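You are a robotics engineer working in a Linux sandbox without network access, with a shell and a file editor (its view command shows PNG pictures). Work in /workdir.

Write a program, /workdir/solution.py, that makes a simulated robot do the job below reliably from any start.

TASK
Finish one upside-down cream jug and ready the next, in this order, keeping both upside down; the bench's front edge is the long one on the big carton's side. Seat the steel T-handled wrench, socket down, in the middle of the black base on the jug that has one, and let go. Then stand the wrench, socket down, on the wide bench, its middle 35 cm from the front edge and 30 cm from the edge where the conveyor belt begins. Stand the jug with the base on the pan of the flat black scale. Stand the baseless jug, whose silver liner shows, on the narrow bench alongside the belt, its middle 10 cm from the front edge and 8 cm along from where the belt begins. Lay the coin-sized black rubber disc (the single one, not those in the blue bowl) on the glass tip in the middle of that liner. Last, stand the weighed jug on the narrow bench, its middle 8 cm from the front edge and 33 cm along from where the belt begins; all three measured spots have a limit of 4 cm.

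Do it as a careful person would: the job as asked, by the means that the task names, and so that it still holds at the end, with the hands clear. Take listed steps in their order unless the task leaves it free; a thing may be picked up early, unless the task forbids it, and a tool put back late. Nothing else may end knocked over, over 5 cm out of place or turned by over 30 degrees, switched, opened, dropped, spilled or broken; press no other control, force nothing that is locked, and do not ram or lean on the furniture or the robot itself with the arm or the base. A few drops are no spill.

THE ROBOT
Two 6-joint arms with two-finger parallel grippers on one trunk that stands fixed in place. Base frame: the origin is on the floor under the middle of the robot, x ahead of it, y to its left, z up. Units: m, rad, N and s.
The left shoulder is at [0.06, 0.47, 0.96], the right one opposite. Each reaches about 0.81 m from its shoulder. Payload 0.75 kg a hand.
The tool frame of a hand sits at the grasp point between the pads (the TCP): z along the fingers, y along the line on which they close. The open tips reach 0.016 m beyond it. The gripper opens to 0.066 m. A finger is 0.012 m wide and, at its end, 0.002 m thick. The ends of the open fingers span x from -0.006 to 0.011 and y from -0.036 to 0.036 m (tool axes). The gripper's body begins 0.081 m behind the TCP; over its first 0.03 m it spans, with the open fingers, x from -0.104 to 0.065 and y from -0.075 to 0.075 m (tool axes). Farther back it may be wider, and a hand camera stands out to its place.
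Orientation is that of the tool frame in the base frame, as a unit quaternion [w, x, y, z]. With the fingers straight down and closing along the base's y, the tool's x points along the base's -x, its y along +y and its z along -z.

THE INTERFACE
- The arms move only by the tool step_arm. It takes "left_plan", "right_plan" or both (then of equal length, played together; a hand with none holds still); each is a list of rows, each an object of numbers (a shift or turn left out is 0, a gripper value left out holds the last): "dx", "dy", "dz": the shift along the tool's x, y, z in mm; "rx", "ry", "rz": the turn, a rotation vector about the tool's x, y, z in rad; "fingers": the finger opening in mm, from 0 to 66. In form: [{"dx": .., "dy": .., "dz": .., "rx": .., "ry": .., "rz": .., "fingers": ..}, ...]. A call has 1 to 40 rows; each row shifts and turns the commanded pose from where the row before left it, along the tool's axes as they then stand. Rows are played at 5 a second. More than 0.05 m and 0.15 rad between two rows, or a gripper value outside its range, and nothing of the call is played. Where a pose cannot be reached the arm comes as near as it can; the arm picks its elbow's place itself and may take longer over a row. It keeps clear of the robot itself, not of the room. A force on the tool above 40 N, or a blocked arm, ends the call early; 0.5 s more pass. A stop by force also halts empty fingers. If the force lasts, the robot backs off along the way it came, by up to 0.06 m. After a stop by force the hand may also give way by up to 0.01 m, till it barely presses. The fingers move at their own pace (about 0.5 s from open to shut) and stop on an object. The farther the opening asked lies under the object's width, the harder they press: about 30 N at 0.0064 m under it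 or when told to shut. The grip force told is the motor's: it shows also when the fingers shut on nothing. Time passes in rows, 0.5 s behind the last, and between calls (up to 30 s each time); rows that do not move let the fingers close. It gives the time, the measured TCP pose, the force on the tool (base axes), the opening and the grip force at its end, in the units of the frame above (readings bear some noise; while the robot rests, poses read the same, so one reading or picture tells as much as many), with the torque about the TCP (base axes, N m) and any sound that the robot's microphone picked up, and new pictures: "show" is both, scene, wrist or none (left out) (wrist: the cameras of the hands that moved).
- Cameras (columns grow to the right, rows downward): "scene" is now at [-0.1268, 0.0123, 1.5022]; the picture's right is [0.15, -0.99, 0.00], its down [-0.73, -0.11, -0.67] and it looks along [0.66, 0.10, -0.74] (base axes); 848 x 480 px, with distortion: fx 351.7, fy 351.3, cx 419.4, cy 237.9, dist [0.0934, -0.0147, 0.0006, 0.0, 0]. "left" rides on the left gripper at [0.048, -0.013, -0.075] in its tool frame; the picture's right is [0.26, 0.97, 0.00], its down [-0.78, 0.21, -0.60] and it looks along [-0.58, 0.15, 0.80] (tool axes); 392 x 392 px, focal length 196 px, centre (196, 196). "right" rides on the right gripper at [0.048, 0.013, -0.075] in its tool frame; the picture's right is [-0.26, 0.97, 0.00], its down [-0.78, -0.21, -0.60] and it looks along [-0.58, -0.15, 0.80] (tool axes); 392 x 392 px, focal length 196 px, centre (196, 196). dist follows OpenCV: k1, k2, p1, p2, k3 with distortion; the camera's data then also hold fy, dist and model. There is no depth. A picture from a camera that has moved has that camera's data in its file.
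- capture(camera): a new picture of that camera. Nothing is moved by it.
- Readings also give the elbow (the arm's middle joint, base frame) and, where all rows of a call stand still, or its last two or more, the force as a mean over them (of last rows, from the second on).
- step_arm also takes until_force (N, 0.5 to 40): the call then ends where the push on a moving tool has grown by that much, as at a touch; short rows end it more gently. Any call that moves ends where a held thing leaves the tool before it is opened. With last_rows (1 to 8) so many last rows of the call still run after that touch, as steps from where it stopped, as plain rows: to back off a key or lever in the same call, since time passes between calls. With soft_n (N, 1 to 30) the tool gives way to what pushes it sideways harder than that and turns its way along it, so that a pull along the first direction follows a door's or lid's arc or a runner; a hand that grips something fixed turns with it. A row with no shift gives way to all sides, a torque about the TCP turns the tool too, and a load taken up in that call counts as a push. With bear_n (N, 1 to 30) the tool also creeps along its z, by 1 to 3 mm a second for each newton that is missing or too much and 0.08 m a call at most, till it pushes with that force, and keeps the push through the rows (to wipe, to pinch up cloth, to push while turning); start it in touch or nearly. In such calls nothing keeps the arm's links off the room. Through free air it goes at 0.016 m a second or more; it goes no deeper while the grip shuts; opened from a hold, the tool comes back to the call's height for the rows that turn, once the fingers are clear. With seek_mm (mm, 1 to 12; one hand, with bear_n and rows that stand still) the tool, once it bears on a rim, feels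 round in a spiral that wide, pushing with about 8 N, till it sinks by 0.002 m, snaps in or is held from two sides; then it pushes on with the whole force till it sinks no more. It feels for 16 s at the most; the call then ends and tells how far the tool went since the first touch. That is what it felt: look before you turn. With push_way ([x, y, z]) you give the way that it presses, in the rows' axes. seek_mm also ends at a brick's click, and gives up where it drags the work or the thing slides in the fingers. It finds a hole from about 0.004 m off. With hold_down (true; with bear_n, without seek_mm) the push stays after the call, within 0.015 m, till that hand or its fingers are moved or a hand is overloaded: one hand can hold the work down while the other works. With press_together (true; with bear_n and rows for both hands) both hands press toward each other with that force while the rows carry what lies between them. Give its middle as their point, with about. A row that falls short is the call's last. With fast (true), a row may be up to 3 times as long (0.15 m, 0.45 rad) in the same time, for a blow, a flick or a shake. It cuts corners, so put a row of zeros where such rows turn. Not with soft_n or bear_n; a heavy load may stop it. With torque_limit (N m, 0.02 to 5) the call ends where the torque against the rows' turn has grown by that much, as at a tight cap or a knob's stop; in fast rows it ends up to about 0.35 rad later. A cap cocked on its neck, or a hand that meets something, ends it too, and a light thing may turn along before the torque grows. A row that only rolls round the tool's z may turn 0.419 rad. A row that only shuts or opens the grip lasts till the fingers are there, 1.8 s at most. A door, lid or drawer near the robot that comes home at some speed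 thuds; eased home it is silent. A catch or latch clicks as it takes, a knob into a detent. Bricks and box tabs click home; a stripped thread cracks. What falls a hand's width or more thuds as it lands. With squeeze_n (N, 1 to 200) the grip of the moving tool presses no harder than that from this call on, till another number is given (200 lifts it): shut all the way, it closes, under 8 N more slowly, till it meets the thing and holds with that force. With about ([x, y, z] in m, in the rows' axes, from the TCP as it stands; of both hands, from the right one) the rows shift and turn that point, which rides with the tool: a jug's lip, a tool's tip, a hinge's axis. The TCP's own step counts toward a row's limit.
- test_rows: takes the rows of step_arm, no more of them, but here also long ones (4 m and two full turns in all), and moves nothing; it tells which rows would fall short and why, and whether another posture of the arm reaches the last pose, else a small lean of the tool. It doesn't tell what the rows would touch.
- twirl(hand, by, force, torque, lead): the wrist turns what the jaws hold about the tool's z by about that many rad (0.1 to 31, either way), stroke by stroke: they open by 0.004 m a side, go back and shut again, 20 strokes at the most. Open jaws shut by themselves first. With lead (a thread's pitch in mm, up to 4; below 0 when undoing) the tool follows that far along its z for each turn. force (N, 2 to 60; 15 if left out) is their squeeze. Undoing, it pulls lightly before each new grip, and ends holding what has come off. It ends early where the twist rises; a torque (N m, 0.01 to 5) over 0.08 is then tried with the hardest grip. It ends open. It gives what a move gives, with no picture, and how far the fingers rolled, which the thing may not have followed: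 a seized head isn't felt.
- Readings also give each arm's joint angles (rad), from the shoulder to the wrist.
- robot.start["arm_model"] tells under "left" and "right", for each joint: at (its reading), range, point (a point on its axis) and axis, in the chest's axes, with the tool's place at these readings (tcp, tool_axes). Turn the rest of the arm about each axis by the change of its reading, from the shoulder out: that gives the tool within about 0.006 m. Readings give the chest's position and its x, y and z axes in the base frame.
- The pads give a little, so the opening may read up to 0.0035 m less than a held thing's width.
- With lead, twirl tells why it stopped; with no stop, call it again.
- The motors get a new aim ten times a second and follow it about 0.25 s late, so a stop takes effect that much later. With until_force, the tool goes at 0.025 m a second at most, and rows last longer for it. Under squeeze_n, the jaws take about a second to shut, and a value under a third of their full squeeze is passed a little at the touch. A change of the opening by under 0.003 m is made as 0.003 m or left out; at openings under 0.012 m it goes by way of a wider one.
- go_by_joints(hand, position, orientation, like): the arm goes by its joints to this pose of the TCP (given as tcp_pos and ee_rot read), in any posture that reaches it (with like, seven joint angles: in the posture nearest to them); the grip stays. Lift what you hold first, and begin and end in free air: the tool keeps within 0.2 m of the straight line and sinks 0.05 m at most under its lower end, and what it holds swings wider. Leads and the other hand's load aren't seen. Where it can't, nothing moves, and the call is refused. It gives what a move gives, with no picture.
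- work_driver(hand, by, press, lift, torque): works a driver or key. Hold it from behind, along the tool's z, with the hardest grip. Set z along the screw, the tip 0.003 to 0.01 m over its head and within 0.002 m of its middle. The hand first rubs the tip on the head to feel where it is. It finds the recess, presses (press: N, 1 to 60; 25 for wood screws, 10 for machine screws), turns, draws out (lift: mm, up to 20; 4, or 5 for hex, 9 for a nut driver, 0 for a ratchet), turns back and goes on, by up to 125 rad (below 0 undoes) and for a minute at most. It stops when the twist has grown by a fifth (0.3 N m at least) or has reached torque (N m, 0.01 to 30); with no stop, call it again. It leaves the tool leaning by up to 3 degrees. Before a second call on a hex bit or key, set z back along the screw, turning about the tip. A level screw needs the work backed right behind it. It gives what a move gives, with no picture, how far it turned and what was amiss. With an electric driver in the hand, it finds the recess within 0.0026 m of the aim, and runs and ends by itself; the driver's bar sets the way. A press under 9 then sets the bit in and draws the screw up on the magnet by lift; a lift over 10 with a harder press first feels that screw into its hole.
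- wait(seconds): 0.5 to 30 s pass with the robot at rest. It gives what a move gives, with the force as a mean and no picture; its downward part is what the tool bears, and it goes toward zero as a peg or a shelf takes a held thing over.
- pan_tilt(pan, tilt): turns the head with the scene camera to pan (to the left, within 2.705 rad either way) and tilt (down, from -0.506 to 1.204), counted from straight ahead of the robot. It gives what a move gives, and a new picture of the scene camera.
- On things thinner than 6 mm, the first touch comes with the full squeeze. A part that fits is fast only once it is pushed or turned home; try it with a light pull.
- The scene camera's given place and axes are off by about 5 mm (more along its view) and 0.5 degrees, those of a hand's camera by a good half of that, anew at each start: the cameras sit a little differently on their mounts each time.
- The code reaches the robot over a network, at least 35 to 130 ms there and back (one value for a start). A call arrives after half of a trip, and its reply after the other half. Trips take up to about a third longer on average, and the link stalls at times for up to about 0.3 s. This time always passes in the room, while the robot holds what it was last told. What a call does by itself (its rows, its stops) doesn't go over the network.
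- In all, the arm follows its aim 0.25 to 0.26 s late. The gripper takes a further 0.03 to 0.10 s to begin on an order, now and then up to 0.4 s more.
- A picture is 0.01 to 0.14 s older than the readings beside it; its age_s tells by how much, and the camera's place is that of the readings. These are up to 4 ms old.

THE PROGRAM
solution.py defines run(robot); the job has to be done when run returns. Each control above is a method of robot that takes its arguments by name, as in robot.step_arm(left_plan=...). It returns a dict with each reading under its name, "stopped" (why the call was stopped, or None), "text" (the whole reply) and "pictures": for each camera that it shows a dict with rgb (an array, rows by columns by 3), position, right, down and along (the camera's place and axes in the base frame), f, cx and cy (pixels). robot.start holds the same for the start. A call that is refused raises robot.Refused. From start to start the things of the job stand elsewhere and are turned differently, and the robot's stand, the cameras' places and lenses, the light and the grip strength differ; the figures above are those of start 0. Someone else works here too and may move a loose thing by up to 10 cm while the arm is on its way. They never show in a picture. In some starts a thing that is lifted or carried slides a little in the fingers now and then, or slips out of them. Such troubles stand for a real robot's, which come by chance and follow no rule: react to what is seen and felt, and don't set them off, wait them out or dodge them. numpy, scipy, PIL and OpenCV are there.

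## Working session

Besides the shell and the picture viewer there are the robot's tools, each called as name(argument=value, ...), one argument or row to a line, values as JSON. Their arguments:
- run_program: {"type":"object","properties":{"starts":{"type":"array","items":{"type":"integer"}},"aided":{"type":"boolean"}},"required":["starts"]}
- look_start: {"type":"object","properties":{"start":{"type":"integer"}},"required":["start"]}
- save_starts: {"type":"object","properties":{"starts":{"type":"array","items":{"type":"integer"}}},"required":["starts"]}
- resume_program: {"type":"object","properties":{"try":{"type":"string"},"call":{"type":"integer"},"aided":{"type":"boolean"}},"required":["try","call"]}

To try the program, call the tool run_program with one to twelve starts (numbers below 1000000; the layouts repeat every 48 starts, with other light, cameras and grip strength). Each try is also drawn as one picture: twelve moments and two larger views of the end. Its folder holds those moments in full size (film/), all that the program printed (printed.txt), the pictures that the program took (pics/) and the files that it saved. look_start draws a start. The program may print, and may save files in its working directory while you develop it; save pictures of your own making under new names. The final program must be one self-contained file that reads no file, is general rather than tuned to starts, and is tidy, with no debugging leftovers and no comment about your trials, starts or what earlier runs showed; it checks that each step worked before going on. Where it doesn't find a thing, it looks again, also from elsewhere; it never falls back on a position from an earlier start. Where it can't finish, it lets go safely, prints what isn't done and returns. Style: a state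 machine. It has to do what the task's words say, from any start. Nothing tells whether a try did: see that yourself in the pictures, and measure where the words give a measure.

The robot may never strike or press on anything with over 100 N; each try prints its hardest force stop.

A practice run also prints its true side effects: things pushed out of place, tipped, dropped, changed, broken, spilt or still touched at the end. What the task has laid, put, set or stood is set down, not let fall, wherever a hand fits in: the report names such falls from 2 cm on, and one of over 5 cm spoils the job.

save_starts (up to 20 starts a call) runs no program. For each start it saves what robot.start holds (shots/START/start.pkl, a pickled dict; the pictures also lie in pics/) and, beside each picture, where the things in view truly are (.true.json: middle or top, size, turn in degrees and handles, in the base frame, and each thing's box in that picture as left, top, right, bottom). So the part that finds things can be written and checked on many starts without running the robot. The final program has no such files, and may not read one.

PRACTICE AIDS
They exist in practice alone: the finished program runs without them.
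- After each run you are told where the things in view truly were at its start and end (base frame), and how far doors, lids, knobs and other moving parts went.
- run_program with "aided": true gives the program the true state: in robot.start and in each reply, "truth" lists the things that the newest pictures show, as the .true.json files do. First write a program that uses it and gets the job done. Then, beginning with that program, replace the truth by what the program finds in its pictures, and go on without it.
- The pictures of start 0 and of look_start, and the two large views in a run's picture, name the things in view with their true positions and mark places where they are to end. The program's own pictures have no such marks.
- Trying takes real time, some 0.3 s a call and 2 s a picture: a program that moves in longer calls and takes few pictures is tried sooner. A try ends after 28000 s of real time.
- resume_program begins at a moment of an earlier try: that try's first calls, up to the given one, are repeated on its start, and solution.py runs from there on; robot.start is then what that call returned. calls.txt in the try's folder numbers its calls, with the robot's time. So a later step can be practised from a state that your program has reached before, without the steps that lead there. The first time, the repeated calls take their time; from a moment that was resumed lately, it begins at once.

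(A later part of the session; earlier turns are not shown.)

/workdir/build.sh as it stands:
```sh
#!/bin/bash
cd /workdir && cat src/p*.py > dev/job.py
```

```bash
cd /workdir && cat src/p5*.py src/p4*.py
```

```text
# ---------------------------------------------------------------- looking and handling

SHAPES = {"based": BasedJug(), "baseless": BaselessJug(), "stack": Stack(), "wrench": Wrench(), "disc": Disc(),
          "scale": Scale()}
JUG_OF = {"wrench": "based", "disc": "baseless"}
BENCH_HEIGHT = 0.72
GAZES = [(0.0, 0.8), (0.25, 0.7), (-0.25, 0.9)]
LOOKOUTS = [("right", 0.22, -0.3), ("right", 0.2, -0.12), ("right", 0.2, -0.48),
            ("left", 0.25, 0.1), ("left", 0.3, 0.32)]
# For the left hand: x, y, z, yaw and lean of poses that put the fingers before various backgrounds.
BACKDROPS = [(0.38, 0.3, 1.16, -0.5, 0.2), (0.38, 0.5, 1.2, 0.0, 1.05), (0.28, 0.52, 1.15, 0.0, 0.1),
             (0.4, 0.35, 1.16, 0.5, 0.2), (0.38, 0.5, 1.2, -0.4, 0.9), (0.42, 0.25, 1.16, -1.0, 0.4)]
HEAD_SPREAD = [0.02, 0.02, 0.015, 0.005, 0.005, 0.1]
HAND_SPREAD = [0.02, 0.02, 0.015, 0.04, 0.04, 0.06]
CLOSE_SPREAD = [0.006, 0.006, 0.004, 0.012, 0.012, 0.01]


class Cell:
    """The robot at the bench: where the things are, and how they are found, taken and set down.

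    Poses are kept as the head's camera finds them; each arm adds its own offset."""

    def __init__(self, robot):
        self.link = Link(robot)
        self.arms = {hand: Arm(self.link, hand) for hand in SIDE}
        self.bench = None
        self.things = {}           # the poses of those that no hand holds
        self.riding = {}           # the poses, in its frame, of those that were seen to lie on a jug
        self.false_leads = []      # names and poses of things that a hand did not find there
        self.tried_holds = []
        self.fallen = set()        # things that have slipped from a hand and not been set down since
        self.is_flipped = False    # whether the disc lies on its knob

    def holder(self, name):
        return next((arm for arm in self.arms.values() if arm.load and arm.load.name == name), None)

    def on_jug(self, name):
        return name in self.things and self.things[name].p[2] > BENCH_HEIGHT + 0.1

    def pan(self):
        return self.things["scale"] @ upright(Scale.middle + Scale.top * UP)

    # ---- the head's camera

    def head_views(self):
        """Pictures from one gaze after another, each brought in line with the bench."""
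        for pan, tilt in GAZES:
            view = View(self.link.call("pan_tilt", pan=pan, tilt=tilt)["pictures"]["scene"])
            near = self.bench or upright((0.33, 0.0, BENCH_HEIGHT))
            extent = (0.03, 0.03, 0.0) if self.bench else (0.2, 0.32, 0.0)
            seen = find(view, Bench(), near, extent, [0.02, 0.02, 0.0005, 0.002, 0.002, 0.05])
            if seen:
                self.bench = self.bench or upright(seen.pose.p, seen.pose.yaw())
                view.pose = self.bench @ upright(seen.pose.p, seen.pose.yaw()).inverse() @ view.pose
                yield view

    def unblocked(self, view, name, pose, offset=0.0):
        """The view less the things that may hide the named one at the pose, and less its lookalikes."""
        def distance(key, at):
            return length(at.put(SHAPES[key].top * UP) - view.pose.p)

        others = [(key, at.shifted(offset)) for key, at in self.things.items() if key != name]
        hiding = [(SHAPES[key], at) for key, at in others if at.p[2] + SHAPES[key].top > pose.p[2] + 0.05
                  and (name == "disc" or distance(key, at) < distance(name, pose))]
        leads = [at.shifted(offset) for key, at in self.false_leads if key == name]
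        lookalikes = [(SHAPES[name], at) for at in leads if sum(length(at.p - other.p) < 0.02 for other in leads) > 1]
        return view.without(*hiding, *lookalikes)

    def spot_in(self, view, name, near, extent, swing):
        """The pose of a thing in the head's picture, slid along the line of sight to the height of near."""
        shape, view = SHAPES[name], self.unblocked(view, name, near)
        seen = find(view, shape, near, (*extent, 0), HEAD_SPREAD, swing, 5 if extent[0] > 0.1 else 2)
        if not seen or seen.share < 0.55:
            return None
        middle, eye = seen.pose.put(shape.top / 2 * UP), view.pose.p
        middle = eye + (middle - eye) * (near.p[2] + shape.top / 2 - eye[2]) / (middle[2] - eye[2])
        if any(SHAPES[key].gap(at.local(middle)) < -0.025 for key, at in self.things.items() if key != name):
            return None
        return upright(middle - shape.top / 2 * UP, seen.pose.yaw())

    def spot(self, view, name):
        """Looks where the thing was left, and then all over the bench."""
        places = [(self.things[name], (0.03, 0.03), 0.2)] if name in self.things and not self.on_jug(name) else []
        if name == "wrench" and "based" in self.things:
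            places.append((self.things["based"].shifted(BasedJug.SEAT * UP), (0.02, 0.02), np.pi))
        if name == "based" and "scale" in self.things:
            places.append((self.pan(), (0.04, 0.04), np.pi))
        places.append((self.bench @ upright((0.24, 0.0, 0.0)), (0.24, 0.48 if name == "disc" else 0.56), np.pi))
        for place in places:
            pose = self.spot_in(view, name, *place)
            if pose:
                self.things[name] = pose
                return True
        return False

    def survey(self, *needed):
        """Finds the tall things and the needed ones anew; what the head misses, the hands look for."""
        self.park()
        missing = [name for name in SHAPES if (name in needed or SHAPES[name].top > 0.05)
                   and not self.holder(name) and name not in self.riding]
        for view in self.head_views():
            missing = [name for name in missing if not self.spot(view, name)]
            if not set(missing) & set(needed):
                break
        if not self.bench:
            raise Trouble("the bench is not in sight")
        for name in set(missing) & set(needed):
            self.hunt(name)
        for name, pose in self.riding.items():
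            self.things[name] = self.things[JUG_OF[name]] @ pose

    # ---- the hands' cameras

    def calibrate(self, arm):
        """Measures the camera's mount against the fingers, which show best in a blend of several pictures."""
        pictures, sightings, side = [arm.picture()], [], SIDE[arm.hand]
        stated = arm.read_pose().inverse() @ camera_of(pictures[0])
        for x, y, z, yaw, lean in BACKDROPS:
            self.travel(arm, fingers_down((x, y * side, z), yaw * side, lean))
            newest = arm.picture()
            sightings += [find_fingers([newest, *others], stated, arm.width())
                          for count in range(3) for others in combinations(pictures, count)]
            pictures.append(newest)
            best = max(sightings, key=Sighting.merit)
            if best.share > 0.9:
                break
        if best.share < 0.7:
            raise Trouble(f"the {arm.hand} camera does not show the fingers")
        arm.mount = best.pose.inverse() @ stated

    def vantage(self, arm, tool, point, distance):
        """A pose like the tool's, with the wrist bent the same way, from which the point shows above the fingers."""
        toward, options = unit(np.cross(tool.R[:, 2], (point - arm.shoulder) * [1, 1, 0])), []
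        like = arm.solve(tool)
        for lean, share in grid([0.0, 0.15, 0.3, 0.45], [1.0, 0.85, 0.7]):
            R = turn(lean * toward) @ tool.R
            pose = Pose(point - R @ (arm.mount.p + share * distance * np.array([-0.17, 0.0, 1.0])), R)
            cost = arm.strain(pose, like) + 4 * lean + 8 * (1 - share)
            if cost < 12 and self.room(arm, arm.solve(pose, like)) > 0.015:
                options.append((-cost, pose))
        return leading(options, 1)[0] if options else backed(tool, 0.09)

    def hunt(self, name):
        """Looks for a thing from above, from one place after another."""
        for hand, *place in LOOKOUTS:
            arm = self.arms[hand]
            near = (self.bench @ upright((*place, 0.0))).shifted(arm.offset)
            self.park(but=arm)
            self.travel(arm, self.vantage(arm, fingers_down(near.p, -0.3 * SIDE[hand], 0.15), near.p, 0.46))
            view = self.unblocked(arm.look(), name, near, arm.offset)
            seen = find(view, SHAPES[name], near, (0.15, 0.15, 0), HAND_SPREAD, np.pi, 5)
            if seen and seen.share > 0.55 and (name != "wrench" or seen.count > 100):
                pose = seen.pose if name == "disc" else arm.level(seen.pose)
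                self.things[name] = upright((*(pose.p - arm.offset)[:2], BENCH_HEIGHT), pose.yaw())
                return
        self.false_leads.clear()
        if JUG_OF.get(name) in self.things:    # the next look goes to its jug
            self.things[name] = self.things[JUG_OF[name]].shifted(SHAPES[JUG_OF[name]].SEAT * UP)
        raise Lost(f"the {name} is not to be found")

    def measure(self, arm, name, extent, view=None):
        """The pose of a thing as this hand finds it, up to extent from where it is thought to be.

        What lies on a jug is measured together with that jug."""
        view = self.unblocked(view or arm.look(), name, self.things[name].shifted(arm.offset), arm.offset)
        if arm.load:
            view = view.without((arm.load.shape, arm.tool() @ arm.load.pose))
        if name not in self.riding:
            return self.locate(arm, name, SHAPES[name], extent, view)
        shape, swing = (WrenchedJug(self.riding[name]), 0.12) if name == "wrench" else (BaselessJug(), 0.0)
        pose = self.locate(arm, JUG_OF[name], shape, extent, view, swing) @ self.riding[name]
        self.things[name] = pose.shifted(-arm.offset)
        return pose

    def locate(self, arm, name, shape, extent, view, swing=0.12):
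        """Finds an upright thing in a hand's picture and corrects that arm's offset.

        It also corrects the skew where all of the thing shows large: the disc from near, the others from afar,
        and a jug from just above it."""
        near, far, is_disc = self.things[name].shifted(arm.offset), extent > 0.02, name == "disc"
        spread, swaying = np.array(HAND_SPREAD if far else CLOSE_SPREAD), far and not is_disc
        if not isinstance(shape, Jug):
            spread[3:] = np.maximum(spread[3:], [0.07, 0.07, 0.05] if is_disc else [0.04, 0.04, 0.05])
        elif arm.is_laden():
            spread[3:5] = np.maximum(spread[3:5], 0.02)
        extents = (extent, extent, 0.018 if swaying else min(extent, 0.01))
        seen = find(view, shape, near, extents, spread, swing * far, 3 if far else 2, 0.07 * swaying)
        if not seen:
            self.false_leads += [(name, self.things[name])] * (far and is_disc)
            if far and not arm.load:    # corrections from another posture may mislead
                arm.offset, arm.skew = np.zeros(3), np.eye(3)
            raise Trouble(f"the {name} is not where it was")
        if far != is_disc or arm.is_laden():
            pose = arm.level(seen.pose)
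        else:
            pose = seen.pose.turned(-seen.pose.tilt(), seen.pose.put(shape.top * UP))
        arm.offset = pose.p - self.things[name].p
        self.things[name] = upright(self.things[name].p, pose.yaw())
        return pose

    def check_load(self, arm, view=None):
        """Makes sure that the hand still holds its load, and measures how that sits in the fingers.

        A load that has swung too far to be levelled keeps its former turn: it rights itself when it is set down."""
        load, tool = arm.load, arm.tool()
        if not arm.holds():
            raise Trouble(f"the {load.name} has slipped from the fingers")
        shape = SHAPES[load.name].gripped(arm.width(), load.pose.R[1])
        seen = find_held(view or arm.look(), shape, tool, tool @ load.pose)
        if seen.share > shape.held_share and seen.count >= 15:
            pose = tool.inverse() @ seen.pose
            is_askew = length((load.hold.tool @ pose).tilt()) > load.hold.play
            arm.load = load._replace(shape=shape, pose=Pose(pose.p, load.pose.R) if is_askew else pose,
                                     is_askew=is_askew)

    # ---- getting about

    def gaps(self, points, but=None):
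        """How near the points come to each of the things, to the jig and to the bench."""
        gaps = [SHAPES[name].room(pose.local(points)).min() for name, pose in self.things.items() if name != but]
        if self.bench:
            gaps.append(Bench().room(self.bench.local(points)).min())
        return np.array([*gaps, points[:, 2].min() - BENCH_HEIGHT + 0.01])

    def clearance(self, points, but=None):
        return self.gaps(points, but).min()

    def room(self, arm, q):
        """The least distance of the arm, its fingers and its load from the things and the bench."""
        tool = arm.tool(q)
        points = [arm.body(q), tool.put(grid([0.004], [-0.04, 0.0, 0.04], [0.016, -0.03]))]
        if arm.load:
            points.append((tool @ arm.load.pose).put(arm.load.shape.skin()))
        return self.clearance(np.vstack(points) - arm.offset)

    def raised(self, arm, q, height, least):
        """Joint angles with the tool lifted to a height, and drawn in by least or as far as the reach needs."""
        tool = arm.tool(q)
        inward = unit((arm.shoulder - tool.p) * [1, 1, 0])
        for d in np.arange(least, 0.26, 0.02) if height > tool.p[2] else ():
            high = arm.solve(tool.shifted((height - tool.p[2]) * UP + d * inward), q)
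            if margin(high) > 0.06 and arm.stretch(high) < (max(0.54, arm.stretch(q) - 0.005) if arm.load else 0.57):
                return high
        return q

    def routes(self, arm, start, end):
        """Lists of joint angles that lead from start to end, the lowest first, each with the room that it may lack."""
        bends_over = bool(start[4] * end[4] < 0)
        for share in (0.85, 0.7, 0.55) if arm.is_overdrawn(start) or (arm.is_laden() and bends_over) else ():
            folded = start if bends_over else arm.folded(start)
            swivelled = np.r_[end[0], folded[1:]]
            drawn_in = swivelled + share * (end - swivelled)
            drawn_in[1] = max(drawn_in[1], start[1])
            drawn_in = arm.oriented(drawn_in, arm.forward(end).R, end)
            straight = [np.r_[swivelled[:3], q[3], 0.0, q[5]] for q in (start, drawn_in)]    # keeps the load level
            yield [start, folded, swivelled, *straight * bends_over, drawn_in, end], 0.018
        first, last = arm.tool(start), arm.tool(end)
        for inward in (0.0, 0.015, 0.03, 0.045) if arm.load and not arm.is_laden() else ():
            brink = arm.solve(last.shifted(0.6 * (first.p - last.p) * [1, 1, 0]), end)
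            if margin(brink) > 0.06:    # the light disc goes no higher than its goal
                yield [start, self.raised(arm, start, (first.p[2] + last.p[2]) / 2, inward), brink, end], 0.008
        low = max(first.p[2], last.p[2]) + 0.03
        heights = [(0, 0), (0, low), (low, low), (0, HIGH), (HIGH, 0), (HIGH, HIGH), (HIGH + 0.08, HIGH + 0.08)]
        for (out, home), inward in product(heights, (0.0, 0.06, 0.12)):
            yield [start, self.raised(arm, start, out, inward), self.raised(arm, end, home, inward), end], 0.0
        for inward in (0.0, 0.03, 0.06):    # by steps, so as to keep to a straight line in a gap between the jugs
            out, home = ([self.raised(arm, q, HIGH - below, inward * (1 - 3 * below)) for below in (0.24, 0.12, 0.0)]
                         for q in (start, end))
            yield [start, *out, *home[::-1], end], 0.0

    def travel(self, arm, goal, then=None, bent_as_now=False):
        """Goes to a pose in free air, over the things if they are in the way, in a posture that suits the next."""
        start, routes = arm.joints(), []
        end = arm.solve(goal, arm.posture(then or goal, start if arm.load or bent_as_now else None))
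        if margin(end) < 0.01:
            raise Trouble(f"the {arm.hand} arm cannot reach {np.round(goal.p, 2)}")
        for stops, allowed in self.routes(arm, start, end):
            path = [start] + [q for a, b in zip(stops, stops[1:]) if a is not b
                              for q in arm.swung(a, b, 0.16 if arm.load else 0.25)]
            rooms, places = np.array([self.room(arm, q) for q in path]), np.array([arm.tool(q).p for q in path])
            from_ends = [rooms[k] - 0.004 + 0.15 * length(places - places[k]) for k in (0, -1)]
            routes.append(((np.minimum(np.minimum(*from_ends), 0.035) - rooms).max(), len(routes), path[1:]))
            if routes[-1][0] <= allowed:
                break
        lack, _, path = min(routes)
        if lack > 0.02:
            raise Trouble(f"the {arm.hand} arm has no free way")
        arm.swing(path, fingers=WIDE_OPEN if not arm.load and rooms[0] > 0.01 else None)

    def park(self, but=None):
        for arm in self.arms.values():
            rest = fingers_down((0.28, 0.52 * SIDE[arm.hand], 1.15), 0.0, 0.1)
            if arm.load:
                rest = Pose(rest.p, turn(wrap(-bearing(-arm.tool().R[:, 0])) * UP) @ arm.tool().R)
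            if arm is not but and length(arm.tool().p - rest.p) > 0.04:
                self.travel(arm, rest)

    # ---- taking and setting down

    def choose(self, name, goals, holds=None):
        """The arm, hold and goal that suit best, or None. The goals come as (pose, cost)."""
        pose, options = self.things[name], []
        for arm in self.arms.values():
            tried = [hold.tool for *who, hold in self.tried_holds if who == [arm, name]]
            for hold in holds or HOLDS[name]:
                tool = pose.shifted(arm.offset) @ hold.tool
                _, sloping, leaning = tool.R[2] - hold.tool.R[2]
                cost = hold.cost + arm.strain(tool) + 15 * abs(sloping) + 8 * max(leaning, 0)
                if cost < 14:
                    cost += 0.3 * arm.strain(backed(tool, 0.07)) + self.lifting_cost(arm, tool, name, hold)
                if cost < 14:
                    cost += 0.5 * min(sum(length(turn_of(other.R.T @ hold.tool.R)) < 0.3 for other in tried), 4) ** 2
                    options.append((cost + self.crowding(arm, tool, name), arm, hold))
        best, choice = 28.0, None
        for cost, arm, hold in sorted(options, key=lambda option: option[0]):
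            taken = arm.solve(pose.shifted(arm.offset) @ hold.tool)
            for goal, extra in goals:
                if cost + extra < best:
                    tool = goal.shifted(arm.offset) @ hold.tool
                    total = cost + extra + self.placing_cost(arm, tool, name, taken, best - cost - extra)
                    if total < best:
                        best, choice = total, (arm, hold, goal)
        return choice

    def lifting_cost(self, arm, tool, name, hold):
        """From the bench, a load has to be lifted by the shoulder, which is too weak with the wrist far out.

        From a jug, the wrench should be carried near enough for the hand to reach the bench under it."""
        cost, q = 0.3 * arm.strain(tool.shifted(0.04 * UP)), arm.solve(tool)
        if name == "wrench" and self.on_jug(name):
            carried = arm.tool(arm.folded(q)) @ hold.tool.inverse()
            cost += 60 * max(length((carried.p - arm.shoulder)[:2]) - 0.62, 0)
        elif name != "disc":
            beyond = arm.wrist_reach(q) - LIFTING_REACH
            cost += 100 * max(beyond + 0.03, 0) + 500 * max(beyond, 0)
        return cost

    def placing_cost(self, arm, tool, name, before, enough=np.inf):
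        """How hard it is to set a thing down with the tool at this pose, coming from the joint angles before."""
        q = arm.posture(tool, before)
        cost = arm.strain(tool, q) + 0.3 * arm.strain(tool.shifted(0.04 * UP), q)
        if cost >= enough:
            return cost
        cost += 0.3 * arm.strain(backed(tool, 0.06), q) + OVERTURN * (q[4] * before[4] < 0)
        return cost + self.crowding(arm, tool, name)

    def crowding(self, arm, tool, name):
        """The cost of coming near the other things, at this pose or on the way in and out."""
        postures = [q for q in (arm.solve(tool), arm.solve(backed(tool, 0.06))) if q is not None]
        gaps = self.gaps(np.vstack([arm.body(q) for q in postures]) - arm.offset, name)
        return np.inf if gaps.min() < 0.006 else np.interp(gaps, [0.006, 0.018, 0.035], [6.5, 1.7, 0.0]).sum()

    def approach(self, arm, name, hold):
        """Brings the open fingers round a thing; gives its pose.

        The wrist stays bent the same way, since offset and skew hold only for that posture."""
        shape, pose = SHAPES[name], self.things[name].shifted(arm.offset)
        self.tried_holds.append((arm, name, hold))
        self.park(but=arm)
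        distance = 0.27 if isinstance(shape, Jug) else 0.22
        self.travel(arm, self.vantage(arm, pose @ hold.tool, pose.put(shape.top * UP), distance), then=pose @ hold.tool)
        pose = self.measure(arm, name, 0.04)
        self.travel(arm, backed(pose @ hold.tool, 0.06), then=pose @ hold.tool, bent_as_now=True)
        pose = self.measure(arm, name, 0.012)
        arm.move(backed(pose @ hold.tool, 0.04), fingers=hold.opening)
        if name == "disc":
            return self.straddle_disc(arm, hold)
        arm.settle(backed(pose @ hold.tool, 0.04), 0.003)
        arm.move(backed(pose @ hold.tool, 0.008), speed=0.05)
        arm.settle(pose @ hold.tool, 0.002)
        arm.relax()
        return pose

    def take(self, arm, name, hold):
        pose = self.approach(arm, name, hold)
        held = arm.tool().inverse() @ pose
        width = arm.grip(0.0, hold.force)
        if name == "wrench" and width > hold.widths[1]:    # only the fingers' tips have got it
            arm.grip(hold.opening)
            arm.settle(backed(arm.tool(), -0.012), 0.002)
            arm.relax()
            width = arm.grip(0.0, hold.force)
        if not hold.widths[0] <= width <= hold.widths[1]:
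            raise Trouble(f"the fingers did not shut on the {name} as they should")
        held = held.shifted((hold.tool.inverse().p - held.p) * LEFT + (name == "disc") * 0.0012 * held.R[:, 2])
        arm.load = Load(name, SHAPES[name], hold, held, pose, width, arm.sag.copy())
        self.things.pop(name)
        self.riding.pop(name, None)
        self.fallen.discard(name)

    def straddle_disc(self, arm, hold):
        """Stands the open fingers' tips beside the disc, on what it lies on; gives the disc's pose."""
        view = arm.look()
        pose = self.measure(arm, "disc", 0.008, view)
        view.pose = arm.tool() @ arm.mount
        if SHAPES["disc"].shows_hole(view, pose) != self.is_flipped:
            self.is_flipped = not self.is_flipped
            raise Trouble("the disc lies the other way up")
        for press in (0.008, 0.009, 0.01, 0.011):
            arm.move((pose @ hold.tool).shifted(0.012 * UP), speed=0.04)
            arm.move((pose @ hold.tool).shifted(0.005 * UP), speed=0.03)
            arm.send([arm.aim.shifted(-press * UP)])
            arm.relax()
            pose = self.measure(arm, "disc", 0.006)
            back, aside, deep = (pose @ hold.tool).local(arm.tool().p)
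            if -0.003 < back < 0.002 and abs(aside) < 0.0025 and deep > -0.0008:
                break
        return pose

    def holding(self, arm, pose):
        """The tool's pose that puts the load at the given one."""
        return pose @ arm.load.pose.inverse()

    def lift(self, arm, height):
        origin = arm.load.origin
        arm.rise(height)
        self.check_load(arm)
        lack = origin.p[2] + height - (arm.tool() @ arm.load.pose).p[2]
        if isinstance(arm.load.shape, Jug):
            arm.move(self.holding(arm, upright(origin.p + height * UP, origin.yaw())), speed=0.05)
        elif lack > 0.006:
            arm.rise(lack)
        if (arm.tool() @ arm.load.pose).p[2] < origin.p[2] + 0.3 * height:
            self.set_down(arm, height)
            raise Trouble(f"the {arm.hand} arm cannot lift in this posture")

    def lift_clear(self, arm):
        """Lifts the load off what it may touch."""
        skin = (arm.tool() @ arm.load.pose).put(arm.load.shape.skin())
        if self.clearance(skin - arm.offset) < 0.014:
            with suppress(Trouble):
                arm.rise(0.028)

    def carry(self, arm, goal):
        """Takes the load to its goal and sets it down: a jug low over the bench, the others over what is in the way."""
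        goal = goal.shifted(arm.offset)
        if isinstance(arm.load.shape, Jug):
            self.glide(arm, goal, max(goal.p[2], arm.load.origin.p[2]) + 0.02)
        else:
            self.travel(arm, self.holding(arm, goal.shifted(0.04 * UP)), then=self.holding(arm, goal))
        for height in (0.02, 0.012):
            self.check_load(arm)
            arm.move(self.holding(arm, goal.shifted(height * UP)), speed=0.04)
        self.set_down(arm, 0.04)

    def glide(self, arm, goal, height):
        """Carries the load upright and in a straight line, at the given level of its foot."""
        start = arm.tool() @ arm.load.pose
        yaw, by = start.yaw(), wrap(goal.yaw() - start.yaw())
        way = [upright((*(start.p + (goal.p - start.p) * s)[:2], height), yaw + by * s) for s in np.arange(1, 6) / 5]
        arm.move(*[self.holding(arm, pose) for pose in way], speed=0.08)

    def set_down(self, arm, most):
        if not arm.touch_down(0.008 if isinstance(arm.load.shape, Jug) else 0.005, most):
            raise Trouble(f"nothing is under the {arm.load.name}")
        self.release(arm)

    def unload(self, arm):
        """Notes the load as standing on what is under it: its jug, the scale or the bench."""
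        name, pose = arm.load.name, (arm.tool() @ arm.load.pose).shifted(-arm.offset)
        foot = np.r_[pose.p[:2], BENCH_HEIGHT]
        if name in JUG_OF and length((foot - self.things[JUG_OF[name]].p)[:2]) < Jug.RIM:
            foot[2] += SHAPES[JUG_OF[name]].SEAT
        elif "scale" in self.things and SHAPES["scale"].room(self.things["scale"].local(foot)) < 0:
            foot[2] += Scale.top
        self.things[name] = upright(foot, pose.yaw())
        arm.load, arm.sag = None, arm.load.sag

    def release(self, arm):
        opening = arm.load.hold.opening + arm.load.hold.parting
        self.unload(arm)
        self.withdraw(arm, opening)

    def withdraw(self, arm, opening):
        """Opens the fingers and draws them back the way they came."""
        tool = arm.tool()
        arm.relax()
        arm.grip(opening)
        arm.move(backed(tool, 0.02), speed=0.04)
        with suppress(Trouble):
            arm.move(backed(tool, 0.06))


# ---------------------------------------------------------------- ways of holding the things

class Hold(NamedTuple):
    tool: Pose       # in the thing's frame
    opening: float   # of the fingers on the way in
    widths: tuple    # least and most that they may read when shut on it
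    cost: float
    force: float = 200.0
    play: float = np.pi    # how far the thing may swing in it and still be handled well
    parting: float = 0.0   # how much wider the fingers open on the way out


class Load(NamedTuple):
    name: str
    shape: Shape
    hold: Hold
    pose: Pose       # in the tool's frame
    origin: Pose     # where it was taken
    width: float     # of the fingers on it
    sag: np.ndarray  # of the arm without it
    is_askew: bool = False


def backed(tool, distance):
    return tool.shifted(-distance * tool.R[:, 2])


def pinch(point, yaw, lean, x=0.004):
    """Fingers down with their tips at the point: the tips' middle, or the place x on them."""
    tool = fingers_down(point, yaw, lean)
    return tool.shifted(-tool.R @ [x, 0.0, 0.016])


def wrench_holds():
    """On the rod: from above at its middle, or next to the socket and nearly level, so that it does not swing round."""
    for yaw in (0.0, np.pi):
        for lean in (0.25, 0.35, 0.5):
            tool = fingers_down(Wrench.ROD_HEIGHT * UP, yaw, lean)
            yield Hold(tool.shifted(-tool.R @ [0.002, 0.0, -0.005]), 0.03, (0.004, 0.012), 2 * abs(lean - 0.35))
        for side, slant, lean in grid([1, -1], np.linspace(-0.45, 0.45, 7), [1.15, 1.25, 1.35]):
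            rod, z = heading(yaw), fingers_down(np.zeros(3), yaw + side * np.pi / 2 + slant, lean).R[:, 2]
            y = unit(np.cross(rod, z))
            tool = Pose(0.055 * rod + Wrench.ROD_HEIGHT * UP + 0.008 * z, np.column_stack([np.cross(y, z), y, z]))
            yield Hold(tool, 0.04, (0.002, 0.0085), 2 + 2 * abs(slant) + 25 * (1.35 - lean), play=0.2, parting=0.018)


def rim_holds(radius, depth, azimuths, opening, widths):
    """Across a ring or a wall, the fingers leaning along it."""
    for azimuth, side, lean in grid(azimuths, [1, -1], [0.0, 0.15, 0.3, 0.45, 0.6]):
        tool = pinch(radius * heading(azimuth) + depth * UP, azimuth + side * np.pi / 2, lean)
        yield Hold(tool, opening, widths, 10 * (lean - 0.1) ** 2)


def disc_holds():
    """Lightly across its rim, for the rubber gives, with the tips' lower corners beside its middle."""
    for yaw, lean in grid(ALL_ROUND, [0.1, 0.2, 0.3, 0.45, 0.6, 0.75]):
        yield Hold(pinch(np.zeros(3), yaw, lean, 0.008), 0.042, (0.019, 0.031), 12 * (lean - 0.22) ** 2, 4.0, 0.24)


def steep_holds():
    """On the disc that lies on its knob, leaning so far that the hand can turn it on edge."""
    for yaw, lean in grid(ALL_ROUND, [0.65, 0.75, 0.85]):
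        yield Hold(backed(pinch(np.zeros(3), yaw, lean, 0.006), -0.002), 0.042, (0.019, 0.031), 8 * (0.85 - lean), 4.0)


HOLDS = {
    "wrench": list(wrench_holds()),
    "based": list(rim_holds(0.048, BasedJug.SEAT + 0.003, [np.pi / 4 + k * np.pi / 2 + d for k in range(4)
                                                             for d in (-0.3, 0.0, 0.3)], 0.044, (0.017, 0.027))),
    "baseless": list(rim_holds(0.074, Jug.top - 0.03, np.arange(1, 16) * np.pi / 8, 0.036, (0.0012, 0.008))),
    "disc": list(disc_holds()),
}
```

```bash
cd /workdir && cat dev/state.py dev/exp_resume.py && diff -r src_bak_1750 src
```

```text
import sys,pickle,io,contextlib
from replay import *
run,stop=sys.argv[1],int(sys.argv[2]); S={}
def plain(x):
    if hasattr(x,'_fields'): return (type(x).__name__,[plain(v) for v in x])
    return x
def hook(m,J,F):
    f=m.Arm.send
    def send(a,*p,**k):
        if F.n==stop and not S:
            S.update(arms={h:{n:plain(getattr(b,n)) for n in ('aim','sag','skew','mount','offset','load')} for h,b in J.arms.items()},things={n:plain(p) for n,p in J.things.items()},bench=plain(J.bench)); raise End
        return f(a,*p,**k)
    m.Arm.send=send
with contextlib.redirect_stdout(io.StringIO()): replay(run,stop+5,hook=hook)
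pickle.dump(S,open('/workdir/dev/state.pkl','wb')); print(S['arms']['left']['sag'],S['arms']['right']['sag'])
import sys; sys.path.insert(0,'/workdir/dev')
import numpy as np, rec, job, stub, traceback
from job import *
STATE='lay_disc'
def run(robot):
    sys.stdout=open('out.txt','w',buffering=1)
    import shutil; shutil.copy('/workdir/dev/job.py','job.py')
    R=rec.Rec(robot); stub.instrument(R); J=Job(R); rec.restore(J,job)
    for a in J.arms.values(): a.reset()
    J.weighed=True
    J.prepare=lambda:STATE
    try: J.run()
    except Exception: traceback.print_exc(file=sys.stdout)
    sys.stdout=sys.__stdout__
    print(''.join(l for l in open('out.txt') if l[0] not in ' #')[-700:])
diff -r src_bak_1750/p1_shapes.py src/p1_shapes.py
365a366,372
>     def shows_hole(self, view, pose):
>         """Lying on its knob, it has a hole in the middle that is far darker than all round it."""
>         middles = grid(*[np.linspace(-0.003, 0.003, 7)] * 2, [0.0])
>         own, around = (view.sample(view.image, view.project(pose.put(points))).mean(-1)
>                        for points in (middles, middles[:, None] + circle(0.0055, 0.0, 12, ANY)[:, :3]))
>         return bool((around.min(1) - own).max() > 0.75)
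> 
diff -r src_bak_1750/p3_arm.py src/p3_arm.py
10a11
> TRUNK = 0.16                   # the wrist keeps this far from the robot's middle
165c166
<         if margin(q) < 0.06:
---
>         if margin(q) < 0.06 or length(self.links(q)[1][:2]) < TRUNK:
394c395
<     def touch_down(self, press, most):
---
>     def touch_down(self, press, most, drift=0.0):
396,397c397,398
<         start, least = self.aim.p[2], np.inf
<         self.move(self.tool().shifted(-0.003 * UP), speed=0.02)
---
>         start, least, step = self.aim.p[2], np.inf, drift - 0.003 * UP
>         self.move(self.tool().shifted(step), speed=0.02)
403c404
<             self.send([self.aim.shifted(-0.003 * UP)])
---
>             self.send([self.aim.shifted(step)])
diff -r src_bak_1750/p4_holds.py src/p4_holds.py
61a62,67
> def steep_holds():
>     """On the disc that lies on its knob, leaning so far that the hand can turn it on edge."""
>     for yaw, lean in grid(ALL_ROUND, [0.65, 0.75, 0.85]):
>         yield Hold(backed(pinch(np.zeros(3), yaw, lean, 0.006), -0.002), 0.042, (0.019, 0.031), 8 * (0.85 - lean), 4.0)
> 
> 
diff -r src_bak_1750/p5_cell.py src/p5_cell.py
32a33,34
>         self.fallen = set()        # things that have slipped from a hand and not been set down since
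>         self.is_flipped = False    # whether the disc lies on its knob
312c314
<                     cost += 0.5 * min(sum(length(turn_of(other.R.T @ hold.tool.R)) < 0.3 for other in tried), 3)
---
>                     cost += 0.5 * min(sum(length(turn_of(other.R.T @ hold.tool.R)) < 0.3 for other in tried), 4) ** 2
388a391
>         self.fallen.discard(name)
392c395,400
<         pose = self.measure(arm, "disc", 0.008)
---
>         view = arm.look()
>         pose = self.measure(arm, "disc", 0.008, view)
>         view.pose = arm.tool() @ arm.mount
>         if SHAPES["disc"].shows_hole(view, pose) != self.is_flipped:
>             self.is_flipped = not self.is_flipped
>             raise Trouble("the disc lies the other way up")
diff -r src_bak_1750/p6_job.py src/p6_job.py
105a106,108
>         if self.is_flipped:
>             self.turn_over()
>             return "lay_disc"
137c140,141
<         return length(miss[:2]) < SPOT_LIMIT - HEAD_ERROR - length(SHAPES[name].middle) + slack and abs(miss[2]) < 0.05
---
>         limit = SPOT_LIMIT - HEAD_ERROR - length(SHAPES[name].middle) + slack
>         return name not in self.fallen and length(miss[:2]) < limit and abs(miss[2]) < 0.05
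170c174
<     def fetch(self, name, goals, height):
---
>     def fetch(self, name, goals, height, holds=None):
172c176
<         choice = self.choose(name, goals)
---
>         choice = self.choose(name, goals, holds)
185a190
>         self.fallen.discard(name)
276a282,304
>     def turn_over(self):
>         """Turns the disc on edge and drags it over free bench, so that it keels over with its knob up."""
>         if not self.on_jug("disc"):
>             self.things["disc"] = upright((*self.things["disc"].p[:2], BENCH_HEIGHT + Disc.HEIGHT - Disc.EDGE))
>         arm, _ = self.fetch("disc", [(self.things["disc"], 0.0)], 0.04, list(steep_holds()))
>         now, options = arm.joints(), []
>         for place, yaw in product(SPARE_SPOTS, ALL_ROUND):
>             middle, way = self.bench.put(np.r_[place, 0.017]), 0.035 * heading(yaw)
>             line = middle + np.outer([-1, 0, 1], way - 0.007 * UP)
>             if self.gaps(line)[:-1].min() > 0.04:
>                 R = fingers_down(middle, yaw, -0.7).R @ arm.load.pose.R
>                 tools = [self.holding(arm, Pose(p + arm.offset, R)) for p in line[::2]]
>                 cost = sum(self.placing_cost(arm, tool, "disc", now) for tool in tools)
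>                 options += [(-cost - 5 * length(tools[0].p - arm.tool().p), (tools[0], way))] * bool(cost < np.inf)
>         if not options:
>             raise Trouble("there is no room to turn the disc over")
>         tool, way = leading(options, 1)[0]
>         self.travel(arm, tool.shifted(0.02 * UP), then=tool)
>         arm.move(tool, speed=0.04)
>         self.is_flipped = False
>         arm.touch_down(0.005, 0.0, way / 3)
>         self.release(arm)
> 
281c309
<         if aside > Disc.RADIUS or length(lying.tilt()) < 0.2:
---
>         if self.is_flipped or aside > Disc.RADIUS or length(lying.tilt()) < 0.2:
342a371
>                     self.fallen.add(arm.load.name)
```

```bash
cd /workdir && ./build.sh && cp dev/stub.py solution.py && sed -n 375,417p src/p3_arm.py
```

```text
            if -miss[2] > lip:
                need[[0, 4]] = np.linalg.solve(levers[[0, 4], :2].T, miss[:2])
            aside, lead = np.abs(need) * length(levers), command - q + middle
            pushed = np.sign(need) * (aside > 0.0006)
            if shift[2] < 0 and miss[2] < -0.001 and lead[1] < half[1] + 0.014 and aside.max() < 0.001:
                pushed[1], need[1] = 1, miss[2] / levers[1, 2]
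            if not pushed.any() and not way.any():
                return
            lead = np.maximum(pushed * lead, 0.4 * half) + np.clip(0.6 * np.abs(need), 0.0015, 0.004)
            held = command - np.where(way == 0, q - before, 0.004 * way)
            command, way = np.where(pushed == 0, held, q - middle + pushed * lead), pushed
            self.send([self.forward(command)])

    def settle(self, tool, within):
        for _ in range(4):
            miss = self.tool().inverse() @ tool
            if length(miss.p) < within and length(turn_of(miss.R)) < 10 * within:
                break
            self.move(tool, speed=0.04)

    def touch_down(self, press, most, drift=0.0):
        """Sinks in small steps till the tool stays behind its command by press more than it did in the air."""
        start, least, step = self.aim.p[2], np.inf, drift - 0.003 * UP
        self.move(self.tool().shifted(step), speed=0.02)
        while start - self.aim.p[2] < most + press + 0.03:
            behind = self.read_pose().p[2] - self.aim.p[2]
            least = min(least, behind)
            if behind - least > press or self.read("wrist_force")[2] > 18:
                return True
            self.send([self.aim.shifted(step)])
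        return False

    def grip(self, opening, force=200):
        self.send([], fingers=opening, rest=6, squeeze_n=force)
        return self.width()

    def picture(self):
        return self.send([], rest=1, show="wrist")["pictures"].get(self.hand) or \
            self.link.call("capture", camera=self.hand)["pictures"][self.hand]

    def look(self):
        picture, tool = self.picture(), self.tool()
        return View(picture, tool @ self.mount).without((Fingers(self.width()), tool))
```

run_program(
  starts=[153,172],
  aided=true,
)

```text
start 153: the program ran to its end; ended at 496 s after 220 calls; force stops 0; side effects: none; picture: runs/055_start153/film.png
truly, at the start (base frame, m): socket wrench middle [0.388, -0.288, 0.756], turned -136.0 degrees; jug base middle [0.378, -0.122, 0.96], turned 78.0 degrees; end bench top [0.73, 0.8, 0.72], turned -90.0 degrees; based vacuum jug middle [0.383, -0.098, 0.841], turned 78.0 degrees; baseless vacuum jug middle [0.499, 0.135, 0.841], turned -14.0 degrees; rubber tip guard middle [0.38, -0.21, 0.724], turned -90.0 degrees; glass tip of the liner top [0.475, 0.141, 0.943], turned -134.0 degrees; jug base middle [0.459, -0.45, 0.896], turned -52.0 degrees; jug base middle [0.461, -0.45, 0.878], turned 80.0 degrees; jug base middle [0.46, -0.45, 0.86], turned -171.0 degrees; jug lid middle [0.379, -0.119, 0.729], turned to 0.0 degrees (shut 0.0, open 70.0); jug base middle [0.459, -0.45, 0.842], turned 35.0 degrees; jug base middle [0.461, -0.45, 0.824], turned 156.0 degrees
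truly, at the end (base frame, m): socket wrench middle [0.645, 0.361, 0.756], turned -75.0 degrees; jug base middle [0.375, -0.294, 0.96], turned 51.0 degrees; end bench top [0.73, 0.8, 0.72], turned -90.0 degrees; based vacuum jug middle [0.391, -0.275, 0.841], turned 51.0 degrees; kitchen scale pan top [0.55, -0.182, 0.738], turned 0.0 degrees; baseless vacuum jug middle [0.418, -0.037, 0.841], turned -40.0 degrees; rubber tip guard middle [0.399, -0.021, 0.948], turned -106.0 degrees; glass tip of the liner top [0.399, -0.021, 0.943], turned -160.0 degrees; jug base middle [0.459, -0.45, 0.896], turned -52.0 degrees; jug base middle [0.461, -0.45, 0.878], turned 80.0 degrees; jug base middle [0.46, -0.45, 0.86], turned -171.0 degrees; jug base middle [0.459, -0.45, 0.842], turned 35.0 degrees; jug base middle [0.461, -0.45, 0.824], turned 156.0 degrees; jug base middle [0.376, -0.572, 0.77], turned 108.0 degrees; jug base middle [0.46, -0.45, 0.806], turned 62.0 degrees; jug base middle [0.46, -0.45, 0.788], turned -36.0 degrees
truly, parts that move: jug lid turns from 0 (shut) to 70 (open) degrees: 0 at the start, 0 to 0 on the way, 0 at the end; kitchen scale tare button slides from 0 (shut) to 2 (open) mm: -0 at the start, -0 to -0 on the way, -0 at the end; jug lid turns from 0 (shut) to 70 (open) degrees: 0 at the start, 0 to 0 on the way, 0 at the end; jug lid turns from 0 (shut) to 70 (open) degrees: 0 at the start, 0 to 0 on the way, 0 at the end; mains switch turns from 0 (shut) to 90 (open) degrees: 90 at the start, 90 to 90 on the way, 90 at the end; start button slides from 0 (shut) to 4 (open) mm: -0 at the start, -0 to -0 on the way, -0 at the end; stop button slides from 0 (shut) to 4 (open) mm: -0 at the start, -0 to -0 on the way, -0 at the end; jug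 lid turns from 0 (shut) to 70 (open) degrees: 0 at the start, 0 to 0 on the way, 0 at the end
The job is done.
calls 220 clock 495.8

start 172: the program ran to its end; ended at 82 s after 40 calls; force stops 0; side effects: socket wrench was let fall 5 cm into its place; picture: runs/055_start172/film.png
truly, at the start (base frame, m): socket wrench middle [0.388, -0.238, 0.756], turned -136.0 degrees; jug base middle [0.378, -0.072, 0.96], turned 78.0 degrees; end bench top [0.73, 0.85, 0.72], turned -90.0 degrees; based vacuum jug middle [0.383, -0.048, 0.841], turned 78.0 degrees; baseless vacuum jug middle [0.396, 0.195, 0.841], turned -171.0 degrees; rubber tip guard middle [0.38, -0.16, 0.724], turned -90.0 degrees; glass tip of the liner top [0.421, 0.199, 0.943], turned 69.0 degrees; jug base middle [0.459, -0.4, 0.896], turned -52.0 degrees; jug base middle [0.461, -0.4, 0.878], turned 80.0 degrees; jug lid middle [0.379, -0.069, 0.729], turned to 0.0 degrees (shut 0.0, open 70.0); jug lid middle [0.418, 0.198, 0.729], turned to 0.0 degrees (shut 0.0, open 70.0); jug base middle [0.46, -0.4, 0.86], turned -171.0 degrees; jug base middle [0.459, -0.4, 0.842], turned 35.0 degrees
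truly, at the end (base frame, m): socket wrench middle [0.421, -0.194, 0.756], turned -165.0 degrees; jug base middle [0.378, -0.072, 0.96], turned 78.0 degrees; end bench top [0.73, 0.85, 0.72], turned -90.0 degrees; based vacuum jug middle [0.383, -0.048, 0.841], turned 78.0 degrees; baseless vacuum jug middle [0.396, 0.195, 0.841], turned -171.0 degrees; rubber tip guard middle [0.38, -0.16, 0.724], turned -90.0 degrees; glass tip of the liner top [0.421, 0.199, 0.943], turned 69.0 degrees; jug base middle [0.459, -0.4, 0.896], turned -52.0 degrees; jug base middle [0.461, -0.4, 0.878], turned 80.0 degrees; jug base middle [0.46, -0.4, 0.86], turned -171.0 degrees; jug base middle [0.459, -0.4, 0.842], turned 35.0 degrees; jug base middle [0.461, -0.4, 0.824], turned 156.0 degrees; jug base middle [0.376, -0.522, 0.77], turned 108.0 degrees; jug base middle [0.384, -0.82, 0.914], turned 148.0 degrees; jug base middle [0.46, -0.4, 0.806], turned 62.0 degrees; jug base middle [0.384, -0.82, 0.896], turned 164.0 degrees
truly, parts that move: jug lid turns from 0 (shut) to 70 (open) degrees: 0 at the start, 0 to 0 on the way, 0 at the end; jug lid turns from 0 (shut) to 70 (open) degrees: 0 at the start, 0 to 0 on the way, 0 at the end; jug lid turns from 0 (shut) to 70 (open) degrees: 0 at the start, 0 to 0 on the way, 0 at the end
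e it has to go.
Trouble while seating the wrench in the base: no hand can take the wrench where it has to go.
Trouble while seating the wrench in the base: no hand can take the wrench where it has to go.
Trouble while seating the wrench in the base: no hand can take the wrench where it has to go.
Trouble while seating the wrench in the base: no hand can take the wrench where it has to go.
Not done: seating the wrench in the base; standing the wrench on the wide bench; standing the jug with the base on the scale; standing the baseless jug on the narrow bench; laying the disc on the glass tip; standing the weighed jug on the narrow bench; making sure that all still stands.
calls 40 clock 82.3
```

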